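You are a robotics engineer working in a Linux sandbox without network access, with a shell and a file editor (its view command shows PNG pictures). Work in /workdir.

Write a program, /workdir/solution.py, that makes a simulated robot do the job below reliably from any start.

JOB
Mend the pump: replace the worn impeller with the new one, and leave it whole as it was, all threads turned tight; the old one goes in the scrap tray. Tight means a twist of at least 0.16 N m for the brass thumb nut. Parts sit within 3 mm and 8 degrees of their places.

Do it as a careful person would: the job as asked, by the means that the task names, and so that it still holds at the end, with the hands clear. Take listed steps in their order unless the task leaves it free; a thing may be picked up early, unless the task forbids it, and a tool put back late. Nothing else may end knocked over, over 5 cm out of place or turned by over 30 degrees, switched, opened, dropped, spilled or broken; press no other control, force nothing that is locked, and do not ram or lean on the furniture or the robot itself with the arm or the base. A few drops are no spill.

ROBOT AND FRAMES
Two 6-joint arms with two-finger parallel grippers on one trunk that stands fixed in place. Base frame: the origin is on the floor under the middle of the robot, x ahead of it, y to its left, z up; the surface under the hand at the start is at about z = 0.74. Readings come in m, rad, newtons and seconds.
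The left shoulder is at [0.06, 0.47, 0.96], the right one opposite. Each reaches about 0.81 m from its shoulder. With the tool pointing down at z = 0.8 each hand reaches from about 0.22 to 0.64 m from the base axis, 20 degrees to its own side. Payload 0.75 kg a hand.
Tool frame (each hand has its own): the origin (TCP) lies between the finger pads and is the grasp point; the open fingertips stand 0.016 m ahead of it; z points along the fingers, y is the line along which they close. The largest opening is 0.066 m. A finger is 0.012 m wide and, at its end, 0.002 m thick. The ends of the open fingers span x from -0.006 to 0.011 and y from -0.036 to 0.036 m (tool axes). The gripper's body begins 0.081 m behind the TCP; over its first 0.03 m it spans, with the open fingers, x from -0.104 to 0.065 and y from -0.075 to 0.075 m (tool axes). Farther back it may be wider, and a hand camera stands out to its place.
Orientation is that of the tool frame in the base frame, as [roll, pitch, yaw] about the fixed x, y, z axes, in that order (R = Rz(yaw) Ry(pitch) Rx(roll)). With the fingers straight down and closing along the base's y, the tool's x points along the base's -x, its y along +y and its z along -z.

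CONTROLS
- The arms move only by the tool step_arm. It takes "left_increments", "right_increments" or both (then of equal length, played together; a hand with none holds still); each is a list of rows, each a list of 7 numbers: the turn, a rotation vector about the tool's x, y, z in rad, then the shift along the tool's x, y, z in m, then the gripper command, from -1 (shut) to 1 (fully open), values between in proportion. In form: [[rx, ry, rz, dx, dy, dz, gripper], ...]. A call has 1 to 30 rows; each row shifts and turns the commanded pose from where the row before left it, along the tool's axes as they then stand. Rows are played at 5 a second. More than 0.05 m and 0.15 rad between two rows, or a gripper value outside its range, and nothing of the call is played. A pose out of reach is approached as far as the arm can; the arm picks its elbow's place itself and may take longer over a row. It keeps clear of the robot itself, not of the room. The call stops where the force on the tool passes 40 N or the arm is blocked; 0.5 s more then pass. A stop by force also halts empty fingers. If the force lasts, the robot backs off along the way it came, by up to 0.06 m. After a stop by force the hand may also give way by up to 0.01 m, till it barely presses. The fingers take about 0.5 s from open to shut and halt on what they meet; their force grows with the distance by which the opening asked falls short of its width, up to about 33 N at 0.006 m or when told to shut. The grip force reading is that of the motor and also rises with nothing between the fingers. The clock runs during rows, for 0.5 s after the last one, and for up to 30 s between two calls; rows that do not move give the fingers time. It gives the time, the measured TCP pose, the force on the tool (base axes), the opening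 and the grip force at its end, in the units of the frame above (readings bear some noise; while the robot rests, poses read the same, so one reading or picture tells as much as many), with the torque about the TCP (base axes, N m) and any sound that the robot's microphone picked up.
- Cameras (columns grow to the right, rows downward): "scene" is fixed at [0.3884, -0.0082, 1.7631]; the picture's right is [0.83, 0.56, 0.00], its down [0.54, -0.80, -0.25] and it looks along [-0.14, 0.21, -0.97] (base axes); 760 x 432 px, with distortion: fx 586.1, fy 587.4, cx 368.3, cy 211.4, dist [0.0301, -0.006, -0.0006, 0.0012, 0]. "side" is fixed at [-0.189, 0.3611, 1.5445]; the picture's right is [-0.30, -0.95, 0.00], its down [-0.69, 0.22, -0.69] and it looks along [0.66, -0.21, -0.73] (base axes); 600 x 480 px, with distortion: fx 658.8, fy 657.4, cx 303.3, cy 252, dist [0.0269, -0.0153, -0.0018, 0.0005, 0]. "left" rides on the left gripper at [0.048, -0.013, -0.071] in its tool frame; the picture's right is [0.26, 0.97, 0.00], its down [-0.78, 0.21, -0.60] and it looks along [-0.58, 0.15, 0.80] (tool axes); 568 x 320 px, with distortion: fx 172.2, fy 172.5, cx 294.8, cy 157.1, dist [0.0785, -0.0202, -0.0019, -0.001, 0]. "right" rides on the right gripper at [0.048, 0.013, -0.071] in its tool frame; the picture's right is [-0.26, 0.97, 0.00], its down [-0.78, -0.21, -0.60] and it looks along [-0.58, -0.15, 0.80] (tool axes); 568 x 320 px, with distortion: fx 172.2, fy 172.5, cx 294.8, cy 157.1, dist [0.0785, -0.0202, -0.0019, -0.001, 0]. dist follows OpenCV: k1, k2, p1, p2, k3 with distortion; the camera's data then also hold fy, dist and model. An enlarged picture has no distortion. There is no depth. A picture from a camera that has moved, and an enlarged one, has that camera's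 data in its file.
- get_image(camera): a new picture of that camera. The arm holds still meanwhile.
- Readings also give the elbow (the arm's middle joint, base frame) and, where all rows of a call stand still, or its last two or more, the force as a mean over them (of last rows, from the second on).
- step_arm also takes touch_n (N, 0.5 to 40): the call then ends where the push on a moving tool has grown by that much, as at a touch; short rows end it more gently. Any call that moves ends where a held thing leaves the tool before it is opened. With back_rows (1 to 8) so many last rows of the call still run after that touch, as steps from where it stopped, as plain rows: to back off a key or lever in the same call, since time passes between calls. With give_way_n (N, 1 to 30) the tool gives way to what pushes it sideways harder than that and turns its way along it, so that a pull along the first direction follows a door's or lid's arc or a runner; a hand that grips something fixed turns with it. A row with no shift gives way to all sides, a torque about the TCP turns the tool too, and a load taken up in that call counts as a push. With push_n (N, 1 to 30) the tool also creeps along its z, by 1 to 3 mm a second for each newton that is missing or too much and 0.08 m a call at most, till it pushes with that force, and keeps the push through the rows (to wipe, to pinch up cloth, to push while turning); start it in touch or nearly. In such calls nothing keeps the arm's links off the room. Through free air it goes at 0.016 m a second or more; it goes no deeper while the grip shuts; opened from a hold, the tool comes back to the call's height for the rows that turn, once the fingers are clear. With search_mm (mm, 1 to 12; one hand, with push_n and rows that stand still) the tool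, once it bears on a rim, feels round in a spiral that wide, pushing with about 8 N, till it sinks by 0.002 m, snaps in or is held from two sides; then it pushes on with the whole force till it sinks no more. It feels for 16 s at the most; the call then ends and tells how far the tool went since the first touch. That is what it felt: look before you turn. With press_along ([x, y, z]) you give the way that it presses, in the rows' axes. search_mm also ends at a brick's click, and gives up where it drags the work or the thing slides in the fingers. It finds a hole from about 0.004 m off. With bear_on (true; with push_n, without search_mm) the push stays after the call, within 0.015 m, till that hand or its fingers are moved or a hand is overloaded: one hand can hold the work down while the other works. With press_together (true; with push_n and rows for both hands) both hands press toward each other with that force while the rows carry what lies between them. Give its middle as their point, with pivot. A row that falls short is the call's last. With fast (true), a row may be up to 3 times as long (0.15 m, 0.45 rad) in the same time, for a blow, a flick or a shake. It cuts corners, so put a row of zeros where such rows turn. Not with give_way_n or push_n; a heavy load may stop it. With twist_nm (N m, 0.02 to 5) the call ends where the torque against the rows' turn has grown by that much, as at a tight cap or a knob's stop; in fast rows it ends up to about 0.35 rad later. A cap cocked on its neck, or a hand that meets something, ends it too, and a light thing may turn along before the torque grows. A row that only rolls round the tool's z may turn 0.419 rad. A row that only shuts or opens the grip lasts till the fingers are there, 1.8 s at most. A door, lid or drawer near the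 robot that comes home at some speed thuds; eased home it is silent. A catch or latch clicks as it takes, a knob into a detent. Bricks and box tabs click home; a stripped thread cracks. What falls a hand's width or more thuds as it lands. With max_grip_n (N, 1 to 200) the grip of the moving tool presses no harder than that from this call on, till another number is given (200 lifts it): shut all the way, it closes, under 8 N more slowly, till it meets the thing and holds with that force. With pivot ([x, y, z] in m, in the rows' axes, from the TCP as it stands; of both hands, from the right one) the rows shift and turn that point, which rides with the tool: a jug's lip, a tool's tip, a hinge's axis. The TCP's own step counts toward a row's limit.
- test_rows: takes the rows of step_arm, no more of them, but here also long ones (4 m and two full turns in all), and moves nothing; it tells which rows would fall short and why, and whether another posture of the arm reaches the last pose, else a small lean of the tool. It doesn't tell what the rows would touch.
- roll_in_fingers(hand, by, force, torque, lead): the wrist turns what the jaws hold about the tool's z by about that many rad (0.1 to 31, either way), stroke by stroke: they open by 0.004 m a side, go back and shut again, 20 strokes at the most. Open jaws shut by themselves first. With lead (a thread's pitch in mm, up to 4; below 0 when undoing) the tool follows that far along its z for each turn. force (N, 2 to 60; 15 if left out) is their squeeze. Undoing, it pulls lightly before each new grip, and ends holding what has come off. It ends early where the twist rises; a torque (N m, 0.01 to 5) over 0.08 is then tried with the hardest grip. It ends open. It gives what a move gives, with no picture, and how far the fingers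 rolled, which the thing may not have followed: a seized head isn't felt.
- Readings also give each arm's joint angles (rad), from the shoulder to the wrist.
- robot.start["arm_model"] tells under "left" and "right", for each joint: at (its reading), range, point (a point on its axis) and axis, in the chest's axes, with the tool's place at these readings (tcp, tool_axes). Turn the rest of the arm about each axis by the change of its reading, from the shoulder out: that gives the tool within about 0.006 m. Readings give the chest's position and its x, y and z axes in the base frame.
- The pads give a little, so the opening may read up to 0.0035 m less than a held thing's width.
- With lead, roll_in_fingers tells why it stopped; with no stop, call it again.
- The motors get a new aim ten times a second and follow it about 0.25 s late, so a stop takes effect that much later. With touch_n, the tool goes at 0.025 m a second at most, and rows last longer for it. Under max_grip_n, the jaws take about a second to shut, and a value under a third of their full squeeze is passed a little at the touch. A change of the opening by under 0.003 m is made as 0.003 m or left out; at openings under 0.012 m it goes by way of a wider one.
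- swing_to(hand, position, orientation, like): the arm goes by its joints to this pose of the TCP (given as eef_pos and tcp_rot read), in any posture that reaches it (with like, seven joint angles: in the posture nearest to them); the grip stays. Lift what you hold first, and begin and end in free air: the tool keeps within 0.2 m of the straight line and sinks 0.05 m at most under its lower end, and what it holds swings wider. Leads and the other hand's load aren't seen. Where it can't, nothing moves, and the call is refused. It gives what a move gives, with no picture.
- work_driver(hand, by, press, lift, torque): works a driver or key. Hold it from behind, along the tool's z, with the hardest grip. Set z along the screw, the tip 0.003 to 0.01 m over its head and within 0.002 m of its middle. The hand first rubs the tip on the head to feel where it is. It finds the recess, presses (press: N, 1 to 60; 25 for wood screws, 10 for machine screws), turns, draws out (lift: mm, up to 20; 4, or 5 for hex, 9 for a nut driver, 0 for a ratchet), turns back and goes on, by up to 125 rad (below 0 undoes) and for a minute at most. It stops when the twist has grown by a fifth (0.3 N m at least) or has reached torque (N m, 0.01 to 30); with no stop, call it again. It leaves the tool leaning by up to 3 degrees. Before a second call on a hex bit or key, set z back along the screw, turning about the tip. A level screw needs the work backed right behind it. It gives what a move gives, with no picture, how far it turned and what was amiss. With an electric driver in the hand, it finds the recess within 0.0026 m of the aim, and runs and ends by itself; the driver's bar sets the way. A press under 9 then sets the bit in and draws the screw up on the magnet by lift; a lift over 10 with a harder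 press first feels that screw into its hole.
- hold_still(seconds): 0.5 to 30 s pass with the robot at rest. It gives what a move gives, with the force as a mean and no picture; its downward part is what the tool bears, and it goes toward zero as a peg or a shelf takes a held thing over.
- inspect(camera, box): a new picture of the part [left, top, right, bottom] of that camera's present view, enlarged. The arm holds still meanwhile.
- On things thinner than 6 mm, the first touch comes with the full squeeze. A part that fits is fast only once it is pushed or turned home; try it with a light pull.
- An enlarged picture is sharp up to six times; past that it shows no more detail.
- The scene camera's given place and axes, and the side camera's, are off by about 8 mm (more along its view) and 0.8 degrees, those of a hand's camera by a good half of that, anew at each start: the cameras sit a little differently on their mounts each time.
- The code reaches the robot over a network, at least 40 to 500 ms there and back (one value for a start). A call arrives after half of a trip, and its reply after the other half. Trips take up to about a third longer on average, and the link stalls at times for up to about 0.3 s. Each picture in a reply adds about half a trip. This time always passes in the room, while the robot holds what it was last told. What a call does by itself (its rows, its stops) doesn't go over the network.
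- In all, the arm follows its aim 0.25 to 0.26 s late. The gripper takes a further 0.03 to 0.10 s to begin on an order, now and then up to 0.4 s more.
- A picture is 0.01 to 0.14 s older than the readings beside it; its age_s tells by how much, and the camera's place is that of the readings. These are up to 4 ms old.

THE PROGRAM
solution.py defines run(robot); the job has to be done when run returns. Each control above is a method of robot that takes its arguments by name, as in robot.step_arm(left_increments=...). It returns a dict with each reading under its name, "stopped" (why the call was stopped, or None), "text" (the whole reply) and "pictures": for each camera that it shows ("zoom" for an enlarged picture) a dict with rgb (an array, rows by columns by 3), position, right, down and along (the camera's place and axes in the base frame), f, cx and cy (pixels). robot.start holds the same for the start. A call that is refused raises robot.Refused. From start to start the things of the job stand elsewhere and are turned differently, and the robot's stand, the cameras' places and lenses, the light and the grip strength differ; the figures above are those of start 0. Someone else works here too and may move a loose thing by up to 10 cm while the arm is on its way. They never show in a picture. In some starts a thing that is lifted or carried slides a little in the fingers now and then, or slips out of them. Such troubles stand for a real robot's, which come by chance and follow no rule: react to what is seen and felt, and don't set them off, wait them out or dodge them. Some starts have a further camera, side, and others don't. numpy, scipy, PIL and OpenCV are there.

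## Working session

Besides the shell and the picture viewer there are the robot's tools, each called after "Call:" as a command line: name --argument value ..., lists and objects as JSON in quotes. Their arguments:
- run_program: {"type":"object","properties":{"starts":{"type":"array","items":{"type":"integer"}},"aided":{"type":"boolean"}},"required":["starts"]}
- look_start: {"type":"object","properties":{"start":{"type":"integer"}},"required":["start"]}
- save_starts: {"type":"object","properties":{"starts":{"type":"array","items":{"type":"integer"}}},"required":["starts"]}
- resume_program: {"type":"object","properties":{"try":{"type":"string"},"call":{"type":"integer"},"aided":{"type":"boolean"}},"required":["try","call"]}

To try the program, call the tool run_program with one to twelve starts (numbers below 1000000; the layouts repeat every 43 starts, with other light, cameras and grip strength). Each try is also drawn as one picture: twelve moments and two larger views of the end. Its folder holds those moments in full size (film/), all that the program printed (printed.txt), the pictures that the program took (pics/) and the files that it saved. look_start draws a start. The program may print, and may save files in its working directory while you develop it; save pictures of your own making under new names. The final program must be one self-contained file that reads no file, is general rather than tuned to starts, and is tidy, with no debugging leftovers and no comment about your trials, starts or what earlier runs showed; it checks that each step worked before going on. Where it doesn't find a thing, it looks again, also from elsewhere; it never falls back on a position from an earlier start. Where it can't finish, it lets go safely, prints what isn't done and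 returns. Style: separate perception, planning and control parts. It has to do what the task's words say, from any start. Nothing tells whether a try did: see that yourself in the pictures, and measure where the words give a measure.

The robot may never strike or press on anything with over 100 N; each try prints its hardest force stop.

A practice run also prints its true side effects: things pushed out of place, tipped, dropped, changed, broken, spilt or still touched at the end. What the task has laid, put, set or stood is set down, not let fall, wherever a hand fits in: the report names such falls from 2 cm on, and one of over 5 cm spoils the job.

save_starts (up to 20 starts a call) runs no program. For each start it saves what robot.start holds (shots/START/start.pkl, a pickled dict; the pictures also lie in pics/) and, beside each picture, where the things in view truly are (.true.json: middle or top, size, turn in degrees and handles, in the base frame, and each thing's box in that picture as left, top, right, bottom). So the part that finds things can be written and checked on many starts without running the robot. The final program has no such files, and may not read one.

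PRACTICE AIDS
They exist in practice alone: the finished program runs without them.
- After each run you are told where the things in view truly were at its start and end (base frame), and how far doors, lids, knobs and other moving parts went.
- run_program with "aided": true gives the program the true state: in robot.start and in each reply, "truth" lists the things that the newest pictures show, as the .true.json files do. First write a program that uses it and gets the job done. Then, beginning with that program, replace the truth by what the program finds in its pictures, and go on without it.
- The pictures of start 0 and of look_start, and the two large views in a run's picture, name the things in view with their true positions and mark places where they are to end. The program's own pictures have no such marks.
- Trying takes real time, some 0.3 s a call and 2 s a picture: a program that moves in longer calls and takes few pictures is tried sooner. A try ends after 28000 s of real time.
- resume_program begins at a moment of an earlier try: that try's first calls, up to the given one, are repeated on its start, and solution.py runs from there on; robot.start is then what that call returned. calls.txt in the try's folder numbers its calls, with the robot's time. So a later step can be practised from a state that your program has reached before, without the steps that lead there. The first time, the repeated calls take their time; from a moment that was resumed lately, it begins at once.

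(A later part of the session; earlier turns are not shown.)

```bash
cd /workdir && cat src/job.py
```

```text
from arm import *

# ---------------------------------------------------------------------------
# Control: getting about. One arm works while the other one waits.
# ---------------------------------------------------------------------------

HOVER = 45 * MM


class Pilot:
    def __init__(self, planner):
        self.planner, self.arms = planner, list(planner.arms)
        self.active = self.bound_for = None

    def clear_the_view(self):
        """Take both hands from where they start, high over the table, to where they wait."""
        for arm in self.arms:
            arm.go(sweep(arm.joints, arm.chain.inverse(stowed(arm))))

    def travel(self, arm, goal, room=20 * MM):
        if self.active not in (None, arm):
            self.stow()
        self.active, self.bound_for = arm, goal
        path = self.planner.route(arm, goal, room) or self.planner.route(arm, goal, room / 2)
        if path is None:
            raise Mishap("there is no clear way")
        arm.go(path)

    def hover(self, arm, tool):
        self.travel(arm, raised(tool, HOVER))

    def stow(self):
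        if self.active is not None:
            self.travel(self.active, stowed(self.active))
            self.active = None

    def viewpoints(self, target, distances, count, room=25 * MM, arms=None):
        """Take the hands, one after the other, to places from which they see the target; yields the arm at each."""
        for arm in sorted(arms or self.planner.arms, key=lambda arm: arm is not self.active):
            for tool in self.planner.outlooks(arm, target, distances, count, room):
                try:
                    self.travel(arm, tool, room)
                except Mishap:
                    self.back_off()
                else:
                    yield arm

    def back_off(self):
        """After a mishap: note where it was, free the fingers unless they carry something, and draw straight up."""
        arm = self.active
        if arm is None:
            return
        arm.setbacks.append(arm.calibration.joints(self.bound_for))
        arm.relax()
        if arm.load is not None and not arm.grips():
            arm.load.missing = True
        if arm.load is None or arm.load.missing:
            arm.let_go()
        rise = min(30 * MM, ceiling(arm, arm.pose) - arm.pose[2, 3])
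        arm.follow(arm.calibration.line(arm.pose, raised(arm.pose, rise), 0.008), free=False)


# ---------------------------------------------------------------------------
# Control: looking, to get to know the scene and the arms and to find things
# ---------------------------------------------------------------------------


class Scout:
    def __init__(self, pilot, cameras):
        self.pilot, self.cameras = pilot, cameras
        self.planner, self.world = pilot.planner, pilot.planner.world

    def survey(self):
        world = self.world
        self.pilot.clear_the_view()
        self.survey_pump()
        for thing, camera in itertools.product((world.leaflet, world.tray, world.new), self.cameras):
            if thing.pose is None:
                fit = seek(camera, world, thing, world.table[:3, 3], 0.5)
                thing.pose = fit and levelled(fit.pose)
        maps = [map_table(camera.look(), world.table[:3, 3]) for camera in self.cameras]
        world.cells, world.room = maps[0][0], np.max([room for _, room in maps], axis=0)

    def survey_pump(self):
        """Find the pump, and put right the given places of the fixed cameras by it."""
        anchored = []
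        for camera in self.cameras * 2:
            seen = None if camera in anchored else find_pump(camera, self.world, 0.06 if anchored else 0.42)
            if seen is not None:
                if not anchored:
                    self.world.place_pump(seen[:2, 3], yaw_of(seen))
                camera.correction = self.world.pump @ inverse(seen) @ camera.correction
                anchored.append(camera)
        if not anchored:
            raise Mishap("the pump is not to be seen")
        self.cameras = anchored

    def calibrate_arms(self):
        calibrated = [arm for arm in self.pilot.arms if self.calibrate(arm)]
        if not calibrated:
            raise Mishap("neither hand's camera sees the pump")
        self.planner.arms = calibrated
        for thing in (self.world.tray, self.world.new):
            thing.missing = thing.pose is None

    def calibrate(self, arm):
        """Find the camera's place on the hand from the fingers, then the arm's errors from views of the pump."""
        pump = self.world.pump[:3, 3]
        self.find_mount(arm)
        afar = self.pilot.viewpoints(pump, (0.17, 0.2, 0.24), 3, 45 * MM, [arm])
        if not any(self.sight_pump(arm, 45 * MM) for _ in afar):
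            return False
        for _ in self.pilot.viewpoints(pump, (0.12, 0.15, 0.19), 6, 30 * MM, [arm]):
            self.sight_pump(arm, 25 * MM)
        return len(arm.calibration.sightings) > 3

    @staticmethod
    def find_mount(arm):
        views, shapes = [], []
        for opening in mm(20, 44, 66):
            arm.open(opening)
            views.append(arm.look(apply(arm.pose, mm((0, -52, 15), (0, 52, 15), (15, 0, -15), (-10, 0, 20)))))
            views[-1].pose, views[-1].blinds = np.eye(4), []
            shapes.append(finger_shape(arm.opening))
        fit = fit_shape(views, shapes, inverse(arm.read_mount), [4 * MM] * 3 + [0.6 * DEG] * 3, 24)
        if fit.support > GOOD_SUPPORT:
            arm.calibration.set_mount(inverse(fit.pose))

    def sight_pump(self, arm, reach):
        pump = self.world.pump
        view = arm.look(ball(pump[:3, 3] + UP * 0.01, 0.06 + reach))
        fit = fit_near(view, self.world.landmark(), [pump], [8 * MM] * 3 + [4 * DEG] * 3, reach)
        if fit is None or fit.support < SURE_SUPPORT:
            return False
        arm.calibration.add_sighting(view.joints, pump, inverse(view.pose) @ fit.pose, fit.information)
        return True

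    def look_at_shaft(self):
        for arm in self.pilot.viewpoints(self.world.pump[:3, 3], (0.09, 0.13), 2):
            shaft = measure_shaft(arm, self.world)
            if shaft is not None:
                self.world.shaft = shaft
                return
        raise Mishap("the bare shaft is not to be seen")

    def locate(self, arm, thing, reach=0.0, turn=0.0):
        """Measure a thing anew with the hand's camera."""
        fit = measure(arm, self.world, thing, thing.pose, reach, turn)
        if fit is None:
            thing.missing = True
            raise Mishap(f"the {thing.name} is not where it was")
        thing.pose = thing.aligned(levelled(fit.pose), thing.pose)

    def find(self, thing):
        fit = next(filter(None, self.glances(thing)), None)
        if fit is None:
            raise Impasse(f"the {thing.name} is not to be found")
        thing.pose, thing.missing = levelled(fit.pose), False

    def glances(self, thing):
        """Look for a thing on its peg, then on the table round its last place, then farther off: a fit or None each."""
        world = self.world
        if world.on_pump(thing.pose):
            seat = apply(world.pump, thing.seat[:3, 3])
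            guess = pose_of(seat + UP * 9 * MM, rot_z(yaw_of(thing.pose)))
            for arm in self.pilot.viewpoints(thing.middle(guess), (0.07, 0.1, 0.13), 2):
                yield measure(arm, world, thing, guess, 13 * MM, 10 * DEG, PLUMB)
        last = world.table[:3, 3] if thing.pose is None else np.r_[thing.pose[:2, 3], TABLE_LEVEL]
        for places in ([last], [last + polar(0.25, heading) for heading in YAWS[::4]]):
            self.pilot.stow()
            for place, camera in itertools.product(places, self.cameras):
                yield seek(camera, world, thing, place, 0.15)
            for place in places:
                for arm in self.pilot.viewpoints(place, (0.16, 0.2, 0.24), 1):
                    yield seek(arm, world, thing, place, 0.15)


# ---------------------------------------------------------------------------
# Control: picking up and putting down
# ---------------------------------------------------------------------------

CONTACT_FORCE = 13.0


class Carrier:
    def __init__(self, scout):
        self.scout, self.pilot, self.planner, self.world = scout, scout.pilot, scout.planner, scout.world

    def bring(self, part, park=False):
        """Bring a part to its goal, by way of the table if need be; or just park it on the table."""
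        for _ in range(8):
            if not self.world.on_pump(part.pose) if park else self.planner.is_home(part):
                return
            fallen = isinstance(part, Nut) and not stands(part.pose)
            carry = self.planner.righting(part) if fallen else self.planner.carry(part, park)
            if carry is None:
                part.missing = True
                raise Mishap(f"the {part.name} is out of reach")
            if self.pick(part, carry):
                self.deliver(carry)
        raise Mishap(f"the {part.name} does not get to its place")

    def pick(self, part, carry):
        """Grip a part and lift it; False if it doesn't stand as the plan took it to."""
        arm, believed = carry.arm, part.pose
        arm.make_ready(carry.width)
        self.pilot.hover(arm, part.pose @ carry.grasp)
        self.scout.locate(arm, part, 18 * MM, np.pi)
        if not is_near(believed, part.pose, 8 * MM, 8 * DEG):
            return False
        self.come_down(arm, part, carry.grasp)
        self.grip(arm, part)
        arm.take(part)
        start = arm.pose
        stopped = arm.follow(arm.calibration.line(start, raised(start, 12 * MM), 4 * MM), free=False)
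        if stopped or not arm.grips() or arm.pose[2, 3] < start[2, 3] + 5 * MM:
            part.missing = True
            raise Mishap(f"the {part.name} did not come along")
        arm.move(raised(start, 35 * MM), 0.008, free=False)
        self.check_hold(arm)
        return True

    def come_down(self, arm, part, grasp):
        """From above a part, bring the open fingers round it."""
        for height, tolerance in ((18 * MM, 1.2 * MM), (0, 0.7 * MM)):
            tool = raised(part.pose @ grasp, height)
            arm.move(tool, 0.02 if height else 0.005)
            if arm.upthrust > CONTACT_FORCE + 5:
                raise Mishap("the fingers met something")
            arm.settle(tool, tolerance, 1.5 * tolerance)
        self.scout.locate(arm, part)
        if not is_near(arm.pose, part.pose @ grasp, 1.5 * MM, np.pi):
            arm.settle(part.pose @ grasp, 0.7 * MM)

    @staticmethod
    def grip(arm, part):
        arm.shut()
        if not arm.grips():
            part.missing = True
            raise Mishap(f"the fingers missed the {part.name}")

    def check_hold(self, arm):
        hold = measure_hold(arm, self.world)
        if hold is not None:
            arm.hold = hold

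    def deliver(self, carry):
        """Take the held part where the plan says; if the way it sits in the fingers rules that out, put it by."""
        arm, part, pose = carry.arm, carry.arm.load, None
        if carry.direct:
            goal, ways = self.planner.goal_of(part)
            pose = self.planner.landing(arm, [turned(goal, turn) for turn in YAWS[::len(YAWS) // ways]])
        elif carry.spot is not None:
            pose = self.planner.landing(arm, [turned(carry.spot, turn) for turn in YAWS[[0, 1, -1]]])
        if pose is None:
            self.put_by(arm)
        elif not carry.direct:
            self.set_down(arm, pose)
        elif part is self.world.worn:
            self.lay_in_tray(arm, pose)
        else:
            self.slide_on(arm, pose)

    def put_by(self, arm):
        self.check_hold(arm)
        pose = self.planner.any_spot(arm)
        if pose is None:
            raise Mishap(f"there is no room for the {arm.load.name}")
        self.set_down(arm, pose)

    def lay_in_tray(self, arm, pose):
        self.pilot.travel(arm, raised(pose, 75 * MM) @ inverse(arm.hold))
        self.scout.locate(arm, self.world.tray, 18 * MM, 10 * DEG)
        goal, _ = self.planner.goal_of(arm.load)
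        self.set_down(arm, pose_of(goal[:3, 3], pose[:3, :3]))

    def set_down(self, arm, pose):
        self.pilot.travel(arm, raised(pose, 30 * MM) @ inverse(arm.hold))
        self.check_hold(arm)
        tool = raised(pose, 7 * MM) @ inverse(arm.hold)
        arm.move(tool, 0.008)
        arm.settle(tool, 2 * MM, 2 * MM)
        if self.lower(arm, pose) > 5 * MM:
            raise Mishap("something is in the way")
        self.release(arm, arm.load)

    def slide_on(self, arm, pose):
        """Line the held part up over its peg by the hand's camera, and slide it down."""
        world, part, pump = self.world, arm.load, self.world.pump
        seat = inverse(pump) @ pose
        above = raised(seat, part.peg_top + 3 * MM - seat[2, 3])
        self.pilot.travel(arm, raised(pump @ above, 22 * MM) @ inverse(arm.hold))
        self.check_hold(arm)
        arm.move(raised(pump @ above, 3 * MM) @ inverse(arm.hold), 0.008)
        for _ in range(3):
            for _ in range(3):
                arm.settle(pump @ above @ inverse(arm.hold), 0.4 * MM, 0.8 * MM)
                self.check_hold(arm)
                seen = measure_pump(arm, world)
                pump = pump if seen is None else seen
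                miss = twist_between(pump @ above, arm.pose @ arm.hold)
                if length(miss[:2]) < 0.45 * MM and length(miss[3:]) < 1.2 * DEG:
                    break
            if self.lower(arm, pump @ seat) < 3 * MM:
                self.release(arm, part)
                return
            arm.move(raised(pump @ above, 1 * MM) @ inverse(arm.hold), 0.005, free=False)
        raise Mishap(f"the {part.name} does not slide on")

    @staticmethod
    def lower(arm, pose):
        """Lower the held part until something bears it; how far above this pose it then is."""
        tool = pose @ inverse(arm.hold)
        for height in np.arange(arm.pose[2, 3] - tool[2, 3] - 2 * MM, -5 * MM, -2 * MM):
            arm.move(raised(tool, height), free=False)
            if arm.upthrust > CONTACT_FORCE:
                break
        return arm.pose[2, 3] - tool[2, 3]

    def release(self, arm, part):
        """Let go of a part where it is, draw back, and see how it stands."""
        arm.relax()
        arm.let_go()
        arm.move(raised(arm.pose, 35 * MM), 0.008)
        self.scout.locate(arm, part, 6 * MM if stands(part.pose) else 18 * MM, 15 * DEG)


# ---------------------------------------------------------------------------
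# Control: turning the nuts, in strokes round their axes
# ---------------------------------------------------------------------------

PITCH = 1.25 * MM
FLAT = 45 * DEG
SEATED_TWIST, TIGHT_TWIST, AMPLE_TWIST = 0.15, 0.28, 0.38
LOOK_EVERY = 10.0


class Turner:
    def __init__(self, carrier):
        self.carrier, self.scout, self.pilot = carrier, carrier.scout, carrier.pilot
        self.planner, self.world = carrier.planner, carrier.world

    def rise_of(self, nut):
        return (inverse(self.world.pump @ nut.seat) @ nut.pose)[2, 3]

    def reach(self, nut, way):
        """Bring the open fingers round a nut, at the start of a stroke that turns it this way."""
        stroke = self.planner.stroke(nut)
        if stroke is None:
            raise Impasse(f"the {nut.name} is out of reach")
        nut.pose = pose_of(nut.pose[:3, 3])
        grasp = grasp_of(nut, stroke.lean, stroke.low if way > 0 else stroke.high)
        stroke.arm.make_ready(nut.grip_width)
        self.pilot.hover(stroke.arm, nut.pose @ grasp)
        self.scout.locate(stroke.arm, nut, 6 * MM)
        self.carrier.come_down(stroke.arm, nut, grasp)
        return stroke

    @staticmethod
    def swing_open(stroke, nut, heading, to):
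        """Let go of the nut and swing the open fingers to another heading."""
        arm = stroke.arm
        arm.relax()
        arm.let_go()
        arm.go(arm.arc(nut.pose @ grasp_of(nut, stroke.lean, heading), nut.pose[:3, 3], to - heading))
        arm.settle(nut.pose @ grasp_of(nut, stroke.lean, to), 0.9 * MM, 1.2 * MM)

    def feel_flats(self, stroke, nut, way):
        """Grip a nut at three headings; the openings tell at which one near the stroke's start its flats lie."""
        start = heading = stroke.low if way > 0 else stroke.high
        turns, widths = np.arange(3) * FLAT / 3, []
        for turn in turns:
            if turn:
                self.swing_open(stroke, nut, heading, start + way * turn)
            self.carrier.grip(stroke.arm, nut)
            heading = start + way * turn
            widths.append(stroke.arm.opening)
        flats = start + way * ((np.angle(-np.dot(widths, np.exp(8j * turns))) / 8 + 0.1) % FLAT - 0.1)
        self.swing_open(stroke, nut, heading, flats)
        return flats

    def unscrew(self, nut):
        """Undo a nut till it should rest loose on its stud; at least by a turn and a half."""
        stroke = self.reach(nut, 1)
        arm, begin = stroke.arm, self.feel_flats(stroke, nut, 1)
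        nut.turns_on_stud, unseen = max(nut.turns_on_stud, 1.5), 0.0
        while True:
            self.carrier.grip(arm, nut)
            angle = stroke.high - begin
            rise = np.clip(LOOSE_RISE - self.rise_of(nut), 0, PITCH * angle / (2 * np.pi))
            arm.go(arm.arc(arm.pose, nut.pose[:3, 3], angle, rise), free=False)
            nut.pose, begin, unseen = raised(nut.pose, rise), stroke.low, unseen + angle
            nut.turns_on_stud -= angle / (2 * np.pi)
            if nut.turns_on_stud <= 0:
                break
            self.swing_open(stroke, nut, stroke.high, stroke.low)
            if unseen > LOOK_EVERY:
                self.scout.locate(arm, nut)
                unseen = 0.0
        self.carrier.release(arm, nut)

    def run_down(self, nut):
        """Turn a nut down its stud till it resists."""
        stroke = self.reach(nut, -1)
        arm, angle = stroke.arm, stroke.high - stroke.low
        turned_by = unseen = 0.0
        while turned_by < 9 * 2 * np.pi:
            self.carrier.grip(arm, nut)
            start, sink = arm.pose, np.clip(self.rise_of(nut), 0, PITCH * angle / (2 * np.pi))
            stopped = arm.follow(arm.arc(start, nut.pose[:3, 3], -angle, -sink), False, twist_nm=SEATED_TWIST)
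            gone = (yaw_of(start @ inverse(arm.pose)) + 0.2) % (2 * np.pi) - 0.2 if stopped else angle
            nut.pose = raised(nut.pose, -sink * gone / angle)
            if (stopped or arm.twist > 1.5 * SEATED_TWIST) and self.rise_of(nut) < 2 * MM:
                self.carrier.release(arm, nut)
                return
            self.swing_open(stroke, nut, stroke.high - gone, stroke.high)
            turned_by, unseen = turned_by + max(gone, FLAT), unseen + gone
            if stopped or unseen > LOOK_EVERY:
                self.scout.locate(arm, nut)
                unseen = 0.0
        raise Mishap(f"the {nut.name} does not run down")

    def tighten(self, nut):
        """Turn a nut on by its flats, in small steps; True once its twist is high enough."""
        stroke = self.reach(nut, -1)
        arm, begin, most = stroke.arm, self.feel_flats(stroke, nut, -1), 0.0
        for _ in range(3):
            self.carrier.grip(arm, nut)
            start, lead, narrowest, before = arm.pose, arm.aim - arm.joints, arm.opening, 0.0
            for heading in np.arange(begin - 0.04, stroke.low - 0.15, -0.04)[:24]:
                arm.play([arm.arc(start, nut.pose[:3, 3], heading - begin)[-1] + lead] * 3)
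                most = max(most, (before + arm.twist) / 2 / np.cos(stroke.lean))
                before, narrowest = arm.twist, min(narrowest, arm.opening)
                if most > AMPLE_TWIST or arm.opening > narrowest + 0.7 * MM:
                    break
            if most > TIGHT_TWIST:
                break
            begin = stroke.high + 0.1 - (stroke.high + 0.1 - heading) % FLAT
            self.swing_open(stroke, nut, heading, begin)
        self.carrier.release(arm, nut)
        return most > TIGHT_TWIST and self.rise_of(nut) < 2 * MM


# ---------------------------------------------------------------------------
# Control: the job. Each step can be taken up again from whatever state a mishap leaves.
# ---------------------------------------------------------------------------

ATTEMPTS = 7


class Job:
    def __init__(self, robot):
        self.robot, self.world = robot, World()
        self.planner = Planner(self.world, [Arm(robot, side) for side in ("left", "right")])
        self.pilot = Pilot(self.planner)
        cameras = [FixedCamera(robot, name) for name in ("scene", "side") if name in robot.start["pictures"]]
        self.scout = Scout(self.pilot, cameras)
        self.carrier = Carrier(self.scout)
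        self.turner = Turner(self.carrier)

    def steps(self):
        world, bring = self.world, self.carrier.bring
        return [
            ("look over the table", self.scout.survey),
            ("calibrate the arms", self.scout.calibrate_arms),
            ("choose a place for the cover", self.planner.keep_room_for_cover),
            *[(f"take off the {nut.name}", partial(self.take_off, nut)) for nut in world.nuts],
            ("take off the cover", partial(bring, world.cover, park=True)),
            ("lay the worn impeller in the tray", partial(bring, world.worn)),
            ("look at the shaft", self.scout.look_at_shaft),
            ("fit the new impeller", partial(bring, world.new)),
            ("fit the cover", partial(bring, world.cover)),
            *[(f"screw on the {nut.name}", partial(self.screw_on, nut)) for nut in world.nuts],
            *[(f"{what} the {nut.name}", partial(self.make_tight, nut))
              for what in ("tighten", "retighten") for nut in world.nuts],
            ("check the tray", self.check_tray),
            ("take the hands clear", self.pilot.stow),
        ]

    def take_off(self, nut):
        if self.world.on_pump(nut.pose):
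            self.turner.unscrew(nut)
            self.carrier.bring(nut, park=True)

    def screw_on(self, nut):
        self.carrier.bring(nut)
        self.turner.run_down(nut)

    def make_tight(self, nut):
        if not (self.planner.is_home(nut) and self.turner.tighten(nut)):
            self.screw_on(nut)
            if not self.turner.tighten(nut):
                raise Mishap(f"the {nut.name} does not get tight")

    def check_tray(self):
        for thing in (self.world.tray, self.world.worn):
            self.scout.find(thing)
        self.carrier.bring(self.world.worn)

    def empty_hands(self):
        for arm in self.pilot.arms:
            if arm.load is not None:
                self.carrier.put_by(arm)

    def insist(self, step):
        """Do a step. After a mishap back off, find what has gone missing, empty the hands and try again."""
        for arm in self.pilot.arms:
            arm.setbacks.clear()
        for _ in range(ATTEMPTS):
            try:
                for thing in self.world.things:
                    if thing.missing:
                        self.scout.find(thing)
                self.empty_hands()
                step()
                return
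            except (Mishap, self.robot.Refused) as mishap:
                reason = str(mishap)
                self.pilot.back_off()
        raise Impasse(reason)

    def withdraw(self):
        """Put down whatever is held, and take the hands clear."""
        for action in (self.pilot.back_off, self.empty_hands, self.pilot.back_off, self.pilot.stow):
            with suppress(Mishap, self.robot.Refused):
                action()

    def do(self):
        steps = self.steps()
        while steps:
            try:
                self.insist(steps[0][1])
            except Impasse as impasse:
                self.withdraw()
                print(f"Stopped, because {impasse}. Not done: {'; '.join(name for name, _ in steps)}.")
                return
            steps.pop(0)
        print("The pump is mended, and the worn impeller lies in the scrap tray.")


def run(robot):
    Job(robot).do()
```

```bash
cd /workdir && cat src/plan.py src/world.py
```

```text
from see import *
from kin import *

# ---------------------------------------------------------------------------
# Planning: grasps, parking spots, strokes and routes. A part is gripped with
# the pads parallel to its axis; the hand may lean to reach farther.
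# ---------------------------------------------------------------------------

LEANS = np.arange(-30, 51, 5) * DEG
TIPPING_LEANS = np.arange(-45, 51, 5) * DEG
YAWS = np.arange(24) * 15 * DEG
RELAY_COST = 4.0
NEAREST, FARTHEST = 0.27, 0.585
PADS = pose_of(mm(3.5, 0, 10.3))
FINGER_PLAY = 11 * MM
LOOSE_RISE = 6 * MM

# direct: the part goes to its goal; else to the spot, or to any spot if that is None.
Carry = namedtuple("Carry", "cost arm grasp width direct spot")
Stroke = namedtuple("Stroke", "cost arm lean low high")


def cheapest(plans):
    return min((plan for plan in plans if plan and np.isfinite(plan.cost)), key=lambda plan: plan.cost, default=None)


def lean_cost(lean):
    return (lean / (25 * DEG)) ** 2


def tool_axes(lean, yaw):
    """Fingers down, then leaning toward the heading yaw, with the camera's side underneath."""
    return rot_z(yaw) @ rot([0, -lean, 0]) @ np.diag([-1.0, 1.0, -1.0])


def pinch_at(point, lean, yaw):
    """The tool's pose with a point between the middles of its pads."""
    return pose_of(point, tool_axes(lean, yaw)) @ inverse(PADS)


def grasp_of(part, lean, yaw):
    """The tool's pose in the part's frame, with the fingertips ending at the grip level."""
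    return pinch_at(UP * (part.grip_level + 5.5 * MM * np.cos(lean) + 4.8 * MM * abs(np.sin(lean))), lean, yaw)


@cache
def grasps_of(part):
    return np.array([[grasp_of(part, lean, yaw) for yaw in YAWS] for lean in LEANS])


def fallen_pinches(nut, pose):
    """Ways to grip a fallen nut: a frame between the pads, the hand's headings in it, the width and an extra cost.

    It is taken across its head; where it lies in a tight place, also from a little aside or by its ends.
    """
    head, foot = apply(pose, UP * nut.HEAD_LEVEL), -pose[:3, 2]
    if foot[2] > 0.7:
        return [(pose_of([*head[:2], nut.bottom(pose) + 10 * MM]), YAWS, nut.grip_width, 0.0)]
    along = heading_of(foot) + np.array([0, np.pi])
    aside = [(pose_of(head + UP * 3 * MM, rot(foot * side * 15 * DEG)), along, nut.grip_width, 9.0) for side in (-1, 1)]
    return [(pose_of(head), along, nut.grip_width, 0.0), *aside,
            (pose_of(nut.middle(pose)), along + np.pi / 2, nut.height, 2.0)]


def stances(part, hold):
    """Ways to put down a part that is held like this, best first: each has a cost and the part's pose over the spot.

    A nut that is held too far askew to be stood up is laid down, foot toward x.
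    """
    if not isinstance(part, Nut):
        return [(0.0, np.eye(4))]
    askew = np.pi - tilt_of(hold)
    options = [(lean_cost(askew) + RELAY_COST * (askew > 45 * DEG), np.eye(4))] if askew < 53 * DEG else []
    for lean in TIPPING_LEANS:
        rotation = tool_axes(lean, 0) @ hold[:3, :3]
        tilt = tilt_of(rotation)
        if 74 * DEG < tilt < 112 * DEG or tilt > 176 * DEG:
            cost = 3 * RELAY_COST + lean_cost(lean) + ((tilt - 85 * DEG) / (15 * DEG)) ** 2
            options.append((cost, part.resting(rot_z(-heading_of(-rotation[:, 2])) @ rotation)))
    return sorted(options, key=lambda option: option[0])


@cache
def hand_points(opening):
    """Points on the hand in the tool's frame, and the extra room that each one needs."""
    fingers = finger_shape(opening).solids
    blades = [np.linspace(finger.corners[:4], finger.corners[4:], 10).reshape(-1, 3) for finger in fingers[::2]]
    knuckles = [finger.corners for finger in fingers[1::2]]
    boxes = [mm(*itertools.product(*sides)) for sides in (
        ((-35, 0, 35), (-75, -45, -15, 15, 45, 75), (-81, -111)), ((-113, -85, -60), (-23, 23), (-90, -140)),
        ((38, 66), (-28, 0, 28), (-62, -90)), ((-35, 35), (-35, 35), (-150, -190, -230)))]
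    groups = [np.vstack(group) for group in (blades, knuckles, boxes)]
    return np.vstack(groups), np.repeat(mm(0, 4, 10), [len(group) for group in groups])


def clearance(obstacles, tools, opening, most, load=np.zeros((0, 3)), daring=0.0):
    """For each pose of the tool, how far the hand and its load stay from the obstacles. daring cuts the extra room."""
    points, extra = hand_points(round(opening, 3))
    points, extra, gaps = np.vstack([points, load]), np.r_[np.maximum(extra - daring, 0), np.zeros(len(load))], []
    for batch in np.array_split(tools, len(tools) // 500 + 1):
        placed = points @ batch[:, :3, :3].swapaxes(1, 2) + batch[:, None, :3, 3]
        distance = obstacles.distance(placed.reshape(-1, 3), most + extra.max()).reshape(len(batch), -1)
        gaps.append(np.minimum((distance - extra).min(axis=1), most))
    return np.concatenate(gaps)


def strain(arm, tools):
    """How hard each pose of the tool is for the arm, more so where something just went wrong; infinite if too hard."""
    joints = arm.calibration.joints(tools)
    stretch = arm.chain.stretch(joints)
    cost = (np.maximum(stretch - 0.5, 0) / 0.05) ** 2 + (np.maximum(stretch - 0.55, 0) / 0.015) ** 2
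    for setback in arm.setbacks:
        cost = cost + 2 * np.exp(-np.sum((joints - setback) ** 2, axis=-1) / 0.5 ** 2)
    possible = (stretch > NEAREST) & (stretch < FARTHEST) & (arm.chain.room(joints) > 0.1) & (joints[..., 4] > 0.3)
    return np.where(possible, cost, np.inf), joints


def grip_costs(arm, tools, width, obstacles=None, spare_spin=True, daring=0.0):
    """The cost of gripping something this wide at these poses of the tool; without obstacles, a lower bound of it."""
    cost, joints = strain(arm, tools)
    if spare_spin:
        cost = np.where(np.abs(joints[..., 5]) < 2.7, cost + (joints[..., 5] / 3) ** 4, np.inf)
    possible = np.isfinite(cost)
    if obstacles is not None and possible.any():
        gap = clearance(obstacles, tools[possible], width + FINGER_PLAY, 12 * MM, daring=daring)
        cost[possible] += np.where(gap > 1.5 * MM, ((12 * MM - gap) / (8 * MM)) ** 2, np.inf)
    return cost


def can_pass(arm, joints):
    return (arm.chain.stretch(joints) < FARTHEST + 0.012) & (arm.chain.room(joints) > 0.04)


def ceiling(arm, pose):
    """The level up to which the arm can take the tool straight up from a pose."""
    rises = np.arange(1, 90) * 5 * MM
    possible = can_pass(arm, arm.calibration.joints(np.array([raised(pose, rise) for rise in rises])))
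    return pose[2, 3] + np.r_[0, rises][np.argmin(np.r_[possible, False])]


def stowed(arm):
    """The pose in which an arm waits, out of the fixed cameras' way."""
    heading = np.sign(arm.chain.shoulder[1]) * 10 * DEG
    return pose_of(arm.chain.shoulder + polar(0.22, heading, 0.1), tool_axes(0, heading))


def by_turn(first, second):
    """For each turn of a part, the sums of the costs of its grasps before and after that turn."""
    return first + np.stack([np.roll(second, -turn, axis=-1) for turn in range(len(YAWS))], axis=-3)


class Planner:
    def __init__(self, world, arms):
        self.world, self.arms = world, arms
        self.cover_spot = None

    def goal_of(self, part):
        """Where a part belongs once the pump is open, and in how many ways it may stand there."""
        world = self.world
        if part is world.worn:
            return raised(world.tray.pose, 4 * MM), len(YAWS)
        if part is world.new:
            return world.pump @ world.shaft @ part.seat, part.ways
        return raised(world.pump @ part.seat, LOOSE_RISE * isinstance(part, Nut)), part.ways

    def is_home(self, part):
        goal, _ = self.goal_of(part)
        miss = apply(inverse(goal), part.pose[:3, 3])
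        if part is self.world.worn:
            return bool(np.all(np.abs(miss) < mm(35, 50, 12)))
        on_peg = length(miss[:2]) < 5 * MM and miss[2] < 3 * MM
        return on_peg and is_near(goal, part.aligned(part.pose, goal), 12 * MM, 8 * DEG)

    def obstacles(self, arm, *without):
        """The table with its things, the robot's stand and shoulders, and the other arm's waiting hand."""
        obstacles, robot = self.world.solids(*without), Shape()
        obstacles.block((-1, -1, 0), (1.5, 1, TABLE_LEVEL))
        obstacles.drum([(63 * MM, TABLE_LEVEL), (63 * MM, self.world.pump[2, 3] - 2 * MM)], self.world.pump[:2, 3])
        robot.block((-0.3, -0.65, 0), (0.18, 0.65, 0.835))
        for side in (-1, 1):
            robot.drum([(0.09, 0.835), (0.09, 1.3)], arm.chain.shoulder * [1, side, 1])
        robot.drum([(0.04, 1.03), (0.11, 1.12), (0.11, 1.35)], stowed(arm)[:3, 3] * [1, -1, 1])
        return obstacles.joined(robot, arm.calibration.stand)

    def spots(self, part):
        """Poses on the bare table where the part has room, and what each costs."""
        world = self.world
        room = np.minimum(world.room, world.solids(part).distance(world.cells + UP * 3 * MM, 0.2))
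        if self.cover_spot is not None and part is not world.cover and world.on_pump(world.cover.pose):
            room = np.minimum(room, np.linalg.norm(world.cells - self.cover_spot[:3, 3], axis=1) - world.cover.radius)
        room, away = room - part.radius, np.linalg.norm(world.cells - world.table[:3, 3], axis=1)
        cost = (np.maximum(55 * MM - room, 0) / (20 * MM)) ** 2 + np.maximum(0.12 - room, 0) / 0.05 + (away / 0.25) ** 2
        chosen = (room > 8 * MM) & (away < 0.34)
        return np.array([pose_of(cell) for cell in world.cells[chosen]]).reshape(-1, 4, 4), cost[chosen]

    def keep_room_for_cover(self):
        carry = self.carry(self.world.cover, park=True)
        self.cover_spot = carry and carry.spot

    def carry(self, part, park=False):
        """The first leg of an upright part's way to its goal: straight there or to a spot on the table; or None."""
        (goal, ways), grasps, width = self.goal_of(part), grasps_of(part), part.grip_width
        obstacles = {arm: self.obstacles(arm, part) for arm in self.arms}
        leaning, takes, gives, plan = lean_cost(LEANS[:, None]), {}, {}, None
        for arm in self.arms:
            takes[arm] = grip_costs(arm, part.pose @ grasps, width, obstacles[arm]) + leaning
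            ends = grip_costs(arm, goal @ grasps, width, obstacles[arm])
            gives[arm] = np.tile(ends.reshape(len(LEANS), ways, -1).min(axis=1), ways)
            total = takes[arm] + gives[arm]
            if not park:
                grasp = grasps.reshape(-1, 4, 4)[total.argmin()]
                plan = cheapest([plan, Carry(total.min(), arm, grasp, width, True, None)])
        if plan and plan.cost < RELAY_COST + 2:
            return plan

        def relay(spot, cost, obstacles):
            there = {arm: grip_costs(arm, spot @ grasps, width, obstacles.get(arm)) for arm in self.arms}
            onward = np.min([by_turn(gives[arm] + leaning, there[arm]).min(axis=(1, 2)) for arm in self.arms], axis=0)
            totals = np.array([by_turn(takes[arm], there[arm]) + onward[:, None, None] for arm in self.arms])
            arm, turn, lean, yaw = np.unravel_index(totals.argmin(), totals.shape)
            cost += totals.min() / 2 + RELAY_COST
            return Carry(cost, self.arms[arm], grasps[lean, yaw], width, False, turned(spot, YAWS[turn]))

        options = sorted(((relay(spot, cost, {}).cost, cost, spot) for spot, cost in zip(*self.spots(part))),
                         key=lambda option: option[0])
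        for tried, (bound, cost, spot) in enumerate(options):
            if plan and (tried > 60 or bound > plan.cost - 0.2):
                break
            plan = cheapest([plan, relay(spot, cost, obstacles)])
        return plan

    def righting(self, nut, daring=0.0):
        """A grasp of a fallen nut that tips it toward upright, or at least takes it to a better place; or None."""
        pose, plans = raised(nut.pose, max(TABLE_LEVEL - nut.bottom(nut.pose), 0)), []
        for arm in self.arms:
            obstacles = self.obstacles(arm, nut)
            for frame, yaws, width, extra in fallen_pinches(nut, pose):
                tools = frame @ np.array([[pinch_at((0, 0, 0), lean, yaw) for yaw in yaws] for lean in TIPPING_LEANS])
                costs = grip_costs(arm, tools, width, obstacles, daring=daring) + lean_cost(TIPPING_LEANS[:, None])
                for tool, cost in zip(tools[np.isfinite(costs)], costs[np.isfinite(costs)]):
                    plans += [Carry(cost + extra + onward, arm, inverse(pose) @ tool, width, False, None)
                              for onward, _ in stances(nut, inverse(tool) @ pose)[:1]]
        return cheapest(plans) or (None if daring else self.righting(nut, 6 * MM))

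    def landing(self, arm, poses, extra=0.0):
        """Of these poses for the held part, the one that the arm reaches best, or None."""
        costs = grip_costs(arm, np.asarray(poses) @ inverse(arm.hold), arm.width, self.obstacles(arm)) + extra
        return poses[costs.argmin()] if np.isfinite(costs.min()) else None

    def any_spot(self, arm):
        """A pose on the table for the held part, or None. A nut that can't stand yet is put where it can be tipped."""
        spots, costs = self.spots(arm.load)
        if len(spots) == 0:
            return None
        turns = np.array([pose_of(rotation=rot_z(yaw)) for yaw in YAWS[::2]])
        spots, costs = (spots[:, None] @ turns).reshape(-1, 4, 4), np.repeat(costs, len(turns))
        for _, stance in stances(arm.load, arm.hold)[:4]:
            onward = 0.0
            if not stands(stance):
                tools = spots @ pinch_at(mm(-10, 0, 12), 40 * DEG, 0)
                onward = np.min([grip_costs(one, tools, arm.width, self.obstacles(one)) for one in self.arms], axis=0)
            pose = self.landing(arm, spots @ stance, costs + np.minimum(onward, 20))
            if pose is not None:
                return pose
        return None

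    def stroke(self, nut):
        """The arm, lean and range of headings that turn a nut best, a whole number of its flats wide; or None."""
        tools, strokes = pose_of(apply(self.world.pump, nut.seat[:3, 3])) @ grasps_of(nut), []
        for arm in self.arms:
            costs = grip_costs(arm, tools, nut.grip_width, self.obstacles(arm, nut), spare_spin=False)
            spins = arm.calibration.joints(tools)[..., 5]
            for lean, first, steps in itertools.product(np.flatnonzero(LEANS >= 0), range(len(YAWS)), range(3, 22, 3)):
                window = (first + np.arange(steps + 1)) % len(YAWS)
                if np.abs(np.diff(spins[lean, window])).max() < 1:
                    cost = costs[lean, window].max() + lean_cost(LEANS[lean]) + len(YAWS) / steps
                    strokes.append(Stroke(cost, arm, LEANS[lean], YAWS[first], YAWS[first] + steps * YAWS[1]))
        return cheapest(strokes)

    def outlooks(self, arm, target, distances, count, room):
        """Poses from which the hand's camera sees a place: the easiest first, then as unlike as can be."""
        tools = np.array([pose_of(target, tool_axes(lean, yaw)) @ pose_of([0.3 * distance, 0, -distance])
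                          for distance in distances for lean in np.arange(0, 46, 9) * DEG for yaw in YAWS])
        costs, joints = strain(arm, tools)
        away = np.linalg.norm(tools[:, :3, 3] - target, axis=1)
        costs += (joints[:, 5] / 2.2) ** 4 + (1 + tools[:, 2, 2]) * 8 + (away - away.min()) / 0.03
        costs[clearance(self.obstacles(arm), tools, FULL_OPENING, room) < room] = np.inf
        if not np.isfinite(costs.min()):
            return []
        chosen = [costs.argmin()]
        while len(chosen) < count:
            gaps = np.linalg.norm((joints[:, None] - joints[chosen]) * [3, 3, 2, 2, 2, 1], axis=2).min(axis=1)
            chosen.append(np.argmax(gaps - 0.15 * costs))
        return list(tools[chosen])

    def route(self, arm, goal, room):
        """Joint positions that rise, sweep over and come down, as low as leaves this much room; or None."""
        start, joints, obstacles = arm.pose, arm.calibration.joints, self.obstacles(arm)
        load = np.zeros((0, 3)) if arm.load is None else apply(arm.hold, arm.load.corners[::3])
        ends = [(pose, ceiling(arm, pose)) for pose in (start, goal)]
        for arch in (0, 0.15, 0.3, 0.5):
            for level in np.arange(min(start[2, 3], goal[2, 3]), 1.12, 0.015):
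                up, over = [raised(pose, max(min(level, highest) - pose[2, 3], 0)) for pose, highest in ends]
                way = np.vstack([joints(up), sweep(joints(up), joints(over))])
                way += np.outer(np.sin(np.linspace(0, np.pi, len(way))), [0, -arch, 0, 0, arch, 0])
                if arch and not can_pass(arm, way[1:-1]).all():
                    break
                tools = np.array([arm.calibration.tool(place) for place in way])
                if clearance(obstacles, tools, max(arm.opening, arm.asked_opening), room, load).min() >= room:
                    rise = arm.calibration.line(start, up) + [way[0]] if up[2, 3] > start[2, 3] else []
                    fall = [way[-1]] * 2 + arm.calibration.line(over, goal) if over[2, 3] > goal[2, 3] else []
                    return rise + list(way) + fall
        return None
from find import *

# ---------------------------------------------------------------------------
# Perception: what is known of the scene. The world frame is the base frame,
# moved by a little so that the pump stands where it was first seen.
# ---------------------------------------------------------------------------

TABLE_LEVEL = 0.74


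class Thing:
    """Something loose that is the same in so many ways when turned about its z.

    Its pose is None while it is held or has never been seen; missing means that it has to be looked for.
    """

    doubt = np.array([3 * MM, 3 * MM, 0.1 * MM, 0.1 * DEG, 0.1 * DEG, 5 * DEG])

    def __init__(self, name, shape, ways):
        self.name, self.shape, self.ways = name, shape, ways
        self.corners = np.vstack([solid.corners for solid in shape.solids])
        self.radius = np.linalg.norm(self.corners[:, :2], axis=1).max()
        self.height = self.corners[:, 2].max()
        self.repeat = 45 * DEG if shape is IMPELLER else 2 * np.pi / ways
        self.pose, self.missing = None, False

    def middle(self, pose):
        return apply(pose, UP * self.height / 2)

    def bottom(self, pose):
        return apply(pose, self.corners)[:, 2].min()

    def outline(self, pose, margin):
        """Points that a picture has to hold to show the thing."""
        return ball(self.middle(pose), np.hypot(self.radius, self.height / 2) + margin)

    def turnings(self, pose, step, turn):
        """The pose turned by up to so much either way, finely enough for a search on a grid with this step."""
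        turn = min(turn, self.repeat / 2)
        count = int(np.ceil(turn / np.clip(2 * step / self.radius, 1 * DEG, 12 * DEG)))
        return [turned(pose, angle) for angle in np.linspace(-turn, turn, 2 * count + 1)]

    def lies(self, pose, step, turn):
        """For each way to rest, upright first, the poses to try in a search."""
        return [self.turnings(pose, step, turn)]

    def aligned(self, pose, like):
        """Of the poses in which the thing is the same as in this one, the one that is turned most like another."""
        turn = yaw_of(inverse(pose) @ like)
        return turned(pose, turn - wrap(turn, 2 * np.pi / self.ways))


class Part(Thing):
    """A part of the pump. Its seat and the top of the peg that it slides onto are given in the pump's frame."""

    doubt = np.array([3 * MM] * 3 + [0.5 * DEG] * 2 + [5 * DEG])

    def __init__(self, name, shape, ways, grip_level, grip_width, seat, peg_top):
        super().__init__(name, shape, ways)
        self.grip_level, self.grip_width = grip_level, grip_width
        self.seat, self.peg_top = pose_of(seat), peg_top


class Nut(Part):
    """A thumb nut. It is top-heavy: it may also lie on its side, with or without its foot down, or stand on its head."""

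    LYING_TILTS = (78 * DEG, 90 * DEG)
    HEAD_LEVEL = 27 * MM

    def __init__(self, name, stud):
        super().__init__(name, NUT, 24, 22 * MM, 21.6 * MM, stud + UP * EAR_HEIGHT, STUD_HEIGHT)
        self.turns_on_stud = 6.6

    def resting(self, rotation):
        """The pose in which the nut, turned like this, rests with its middle over the origin."""
        middle = rotation[:, 2] * self.height / 2
        return pose_of([-middle[0], -middle[1], -(self.corners @ rotation[2]).min()], rotation)

    def lies(self, pose, step, turn):
        spot = [*self.middle(pose)[:2], self.bottom(pose)]
        lying = [[rot_z(yaw) @ rot([0, tilt, 0]) for yaw in np.arange(0, 360, 12) * DEG] for tilt in self.LYING_TILTS]
        return [[shifted(self.resting(rotation), spot) for rotation in lie]
                for lie in ([np.eye(3)], *lying, [rot([0, np.pi, 0])])]

    def aligned(self, pose, like):
        return turned(pose, yaw_of(inverse(pose) @ like))


class World:
    def __init__(self):
        self.nuts = [Nut(f"{place} nut", stud) for place, stud in zip(("far", "left", "right"), STUDS)]
        self.cover = Part("cover", COVER, 1, 40 * MM, 31.5 * MM, (0, 0, 0), STUD_HEIGHT)
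        self.worn, self.new = [Part(name, IMPELLER, 4, 17 * MM, 17.6 * MM, UP * SHOULDER_HEIGHT, SHAFT_HEIGHT)
                               for name in ("worn impeller", "new impeller")]
        self.tray, self.leaflet = Thing("scrap tray", TRAY, 2), Thing("leaflet", LEAFLET, 1)
        self.things = self.nuts + [self.cover, self.worn, self.new, self.tray, self.leaflet]
        self.shaft = np.eye(4)
        self.cells = self.room = None
        self.place_pump([0.38, 0], 0)

    def place_pump(self, place, yaw):
        """Take it that the assembled pump stands here."""
        self.table = pose_of([*place, TABLE_LEVEL], rot_z(yaw))
        self.pump = raised(self.table, FLANGE_HEIGHT)
        for part in self.nuts + [self.cover, self.worn]:
            part.pose = self.pump @ part.seat

    def on_pump(self, pose):
        if pose is None:
            return False
        place = apply(inverse(self.pump), pose[:3, 3])
        return length(place[:2]) < 65 * MM and place[2] > -10 * MM

    def solids(self, *without):
        """All that stands on the table, as one shape in the world frame."""
        solids = Shape()
        for shape, pose in ((BODY, self.pump), (SEAT, self.pump), (SHAFT, self.pump @ self.shaft)):
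            solids = solids.joined(shape, pose, edges=False)
        for thing in self.things:
            if thing.pose is not None and thing not in without:
                solids = solids.joined(thing.shape, thing.pose, edges=False)
        return solids

    def landmark(self):
        """The pump as it now looks, in its own frame."""
        landmark = BODY.joined(SEAT).joined(SHAFT, self.shaft)
        for thing in self.things:
            if self.on_pump(thing.pose):
                landmark = landmark.joined(thing.shape, inverse(self.pump) @ thing.pose, thing.shape is not IMPELLER)
        return landmark
```

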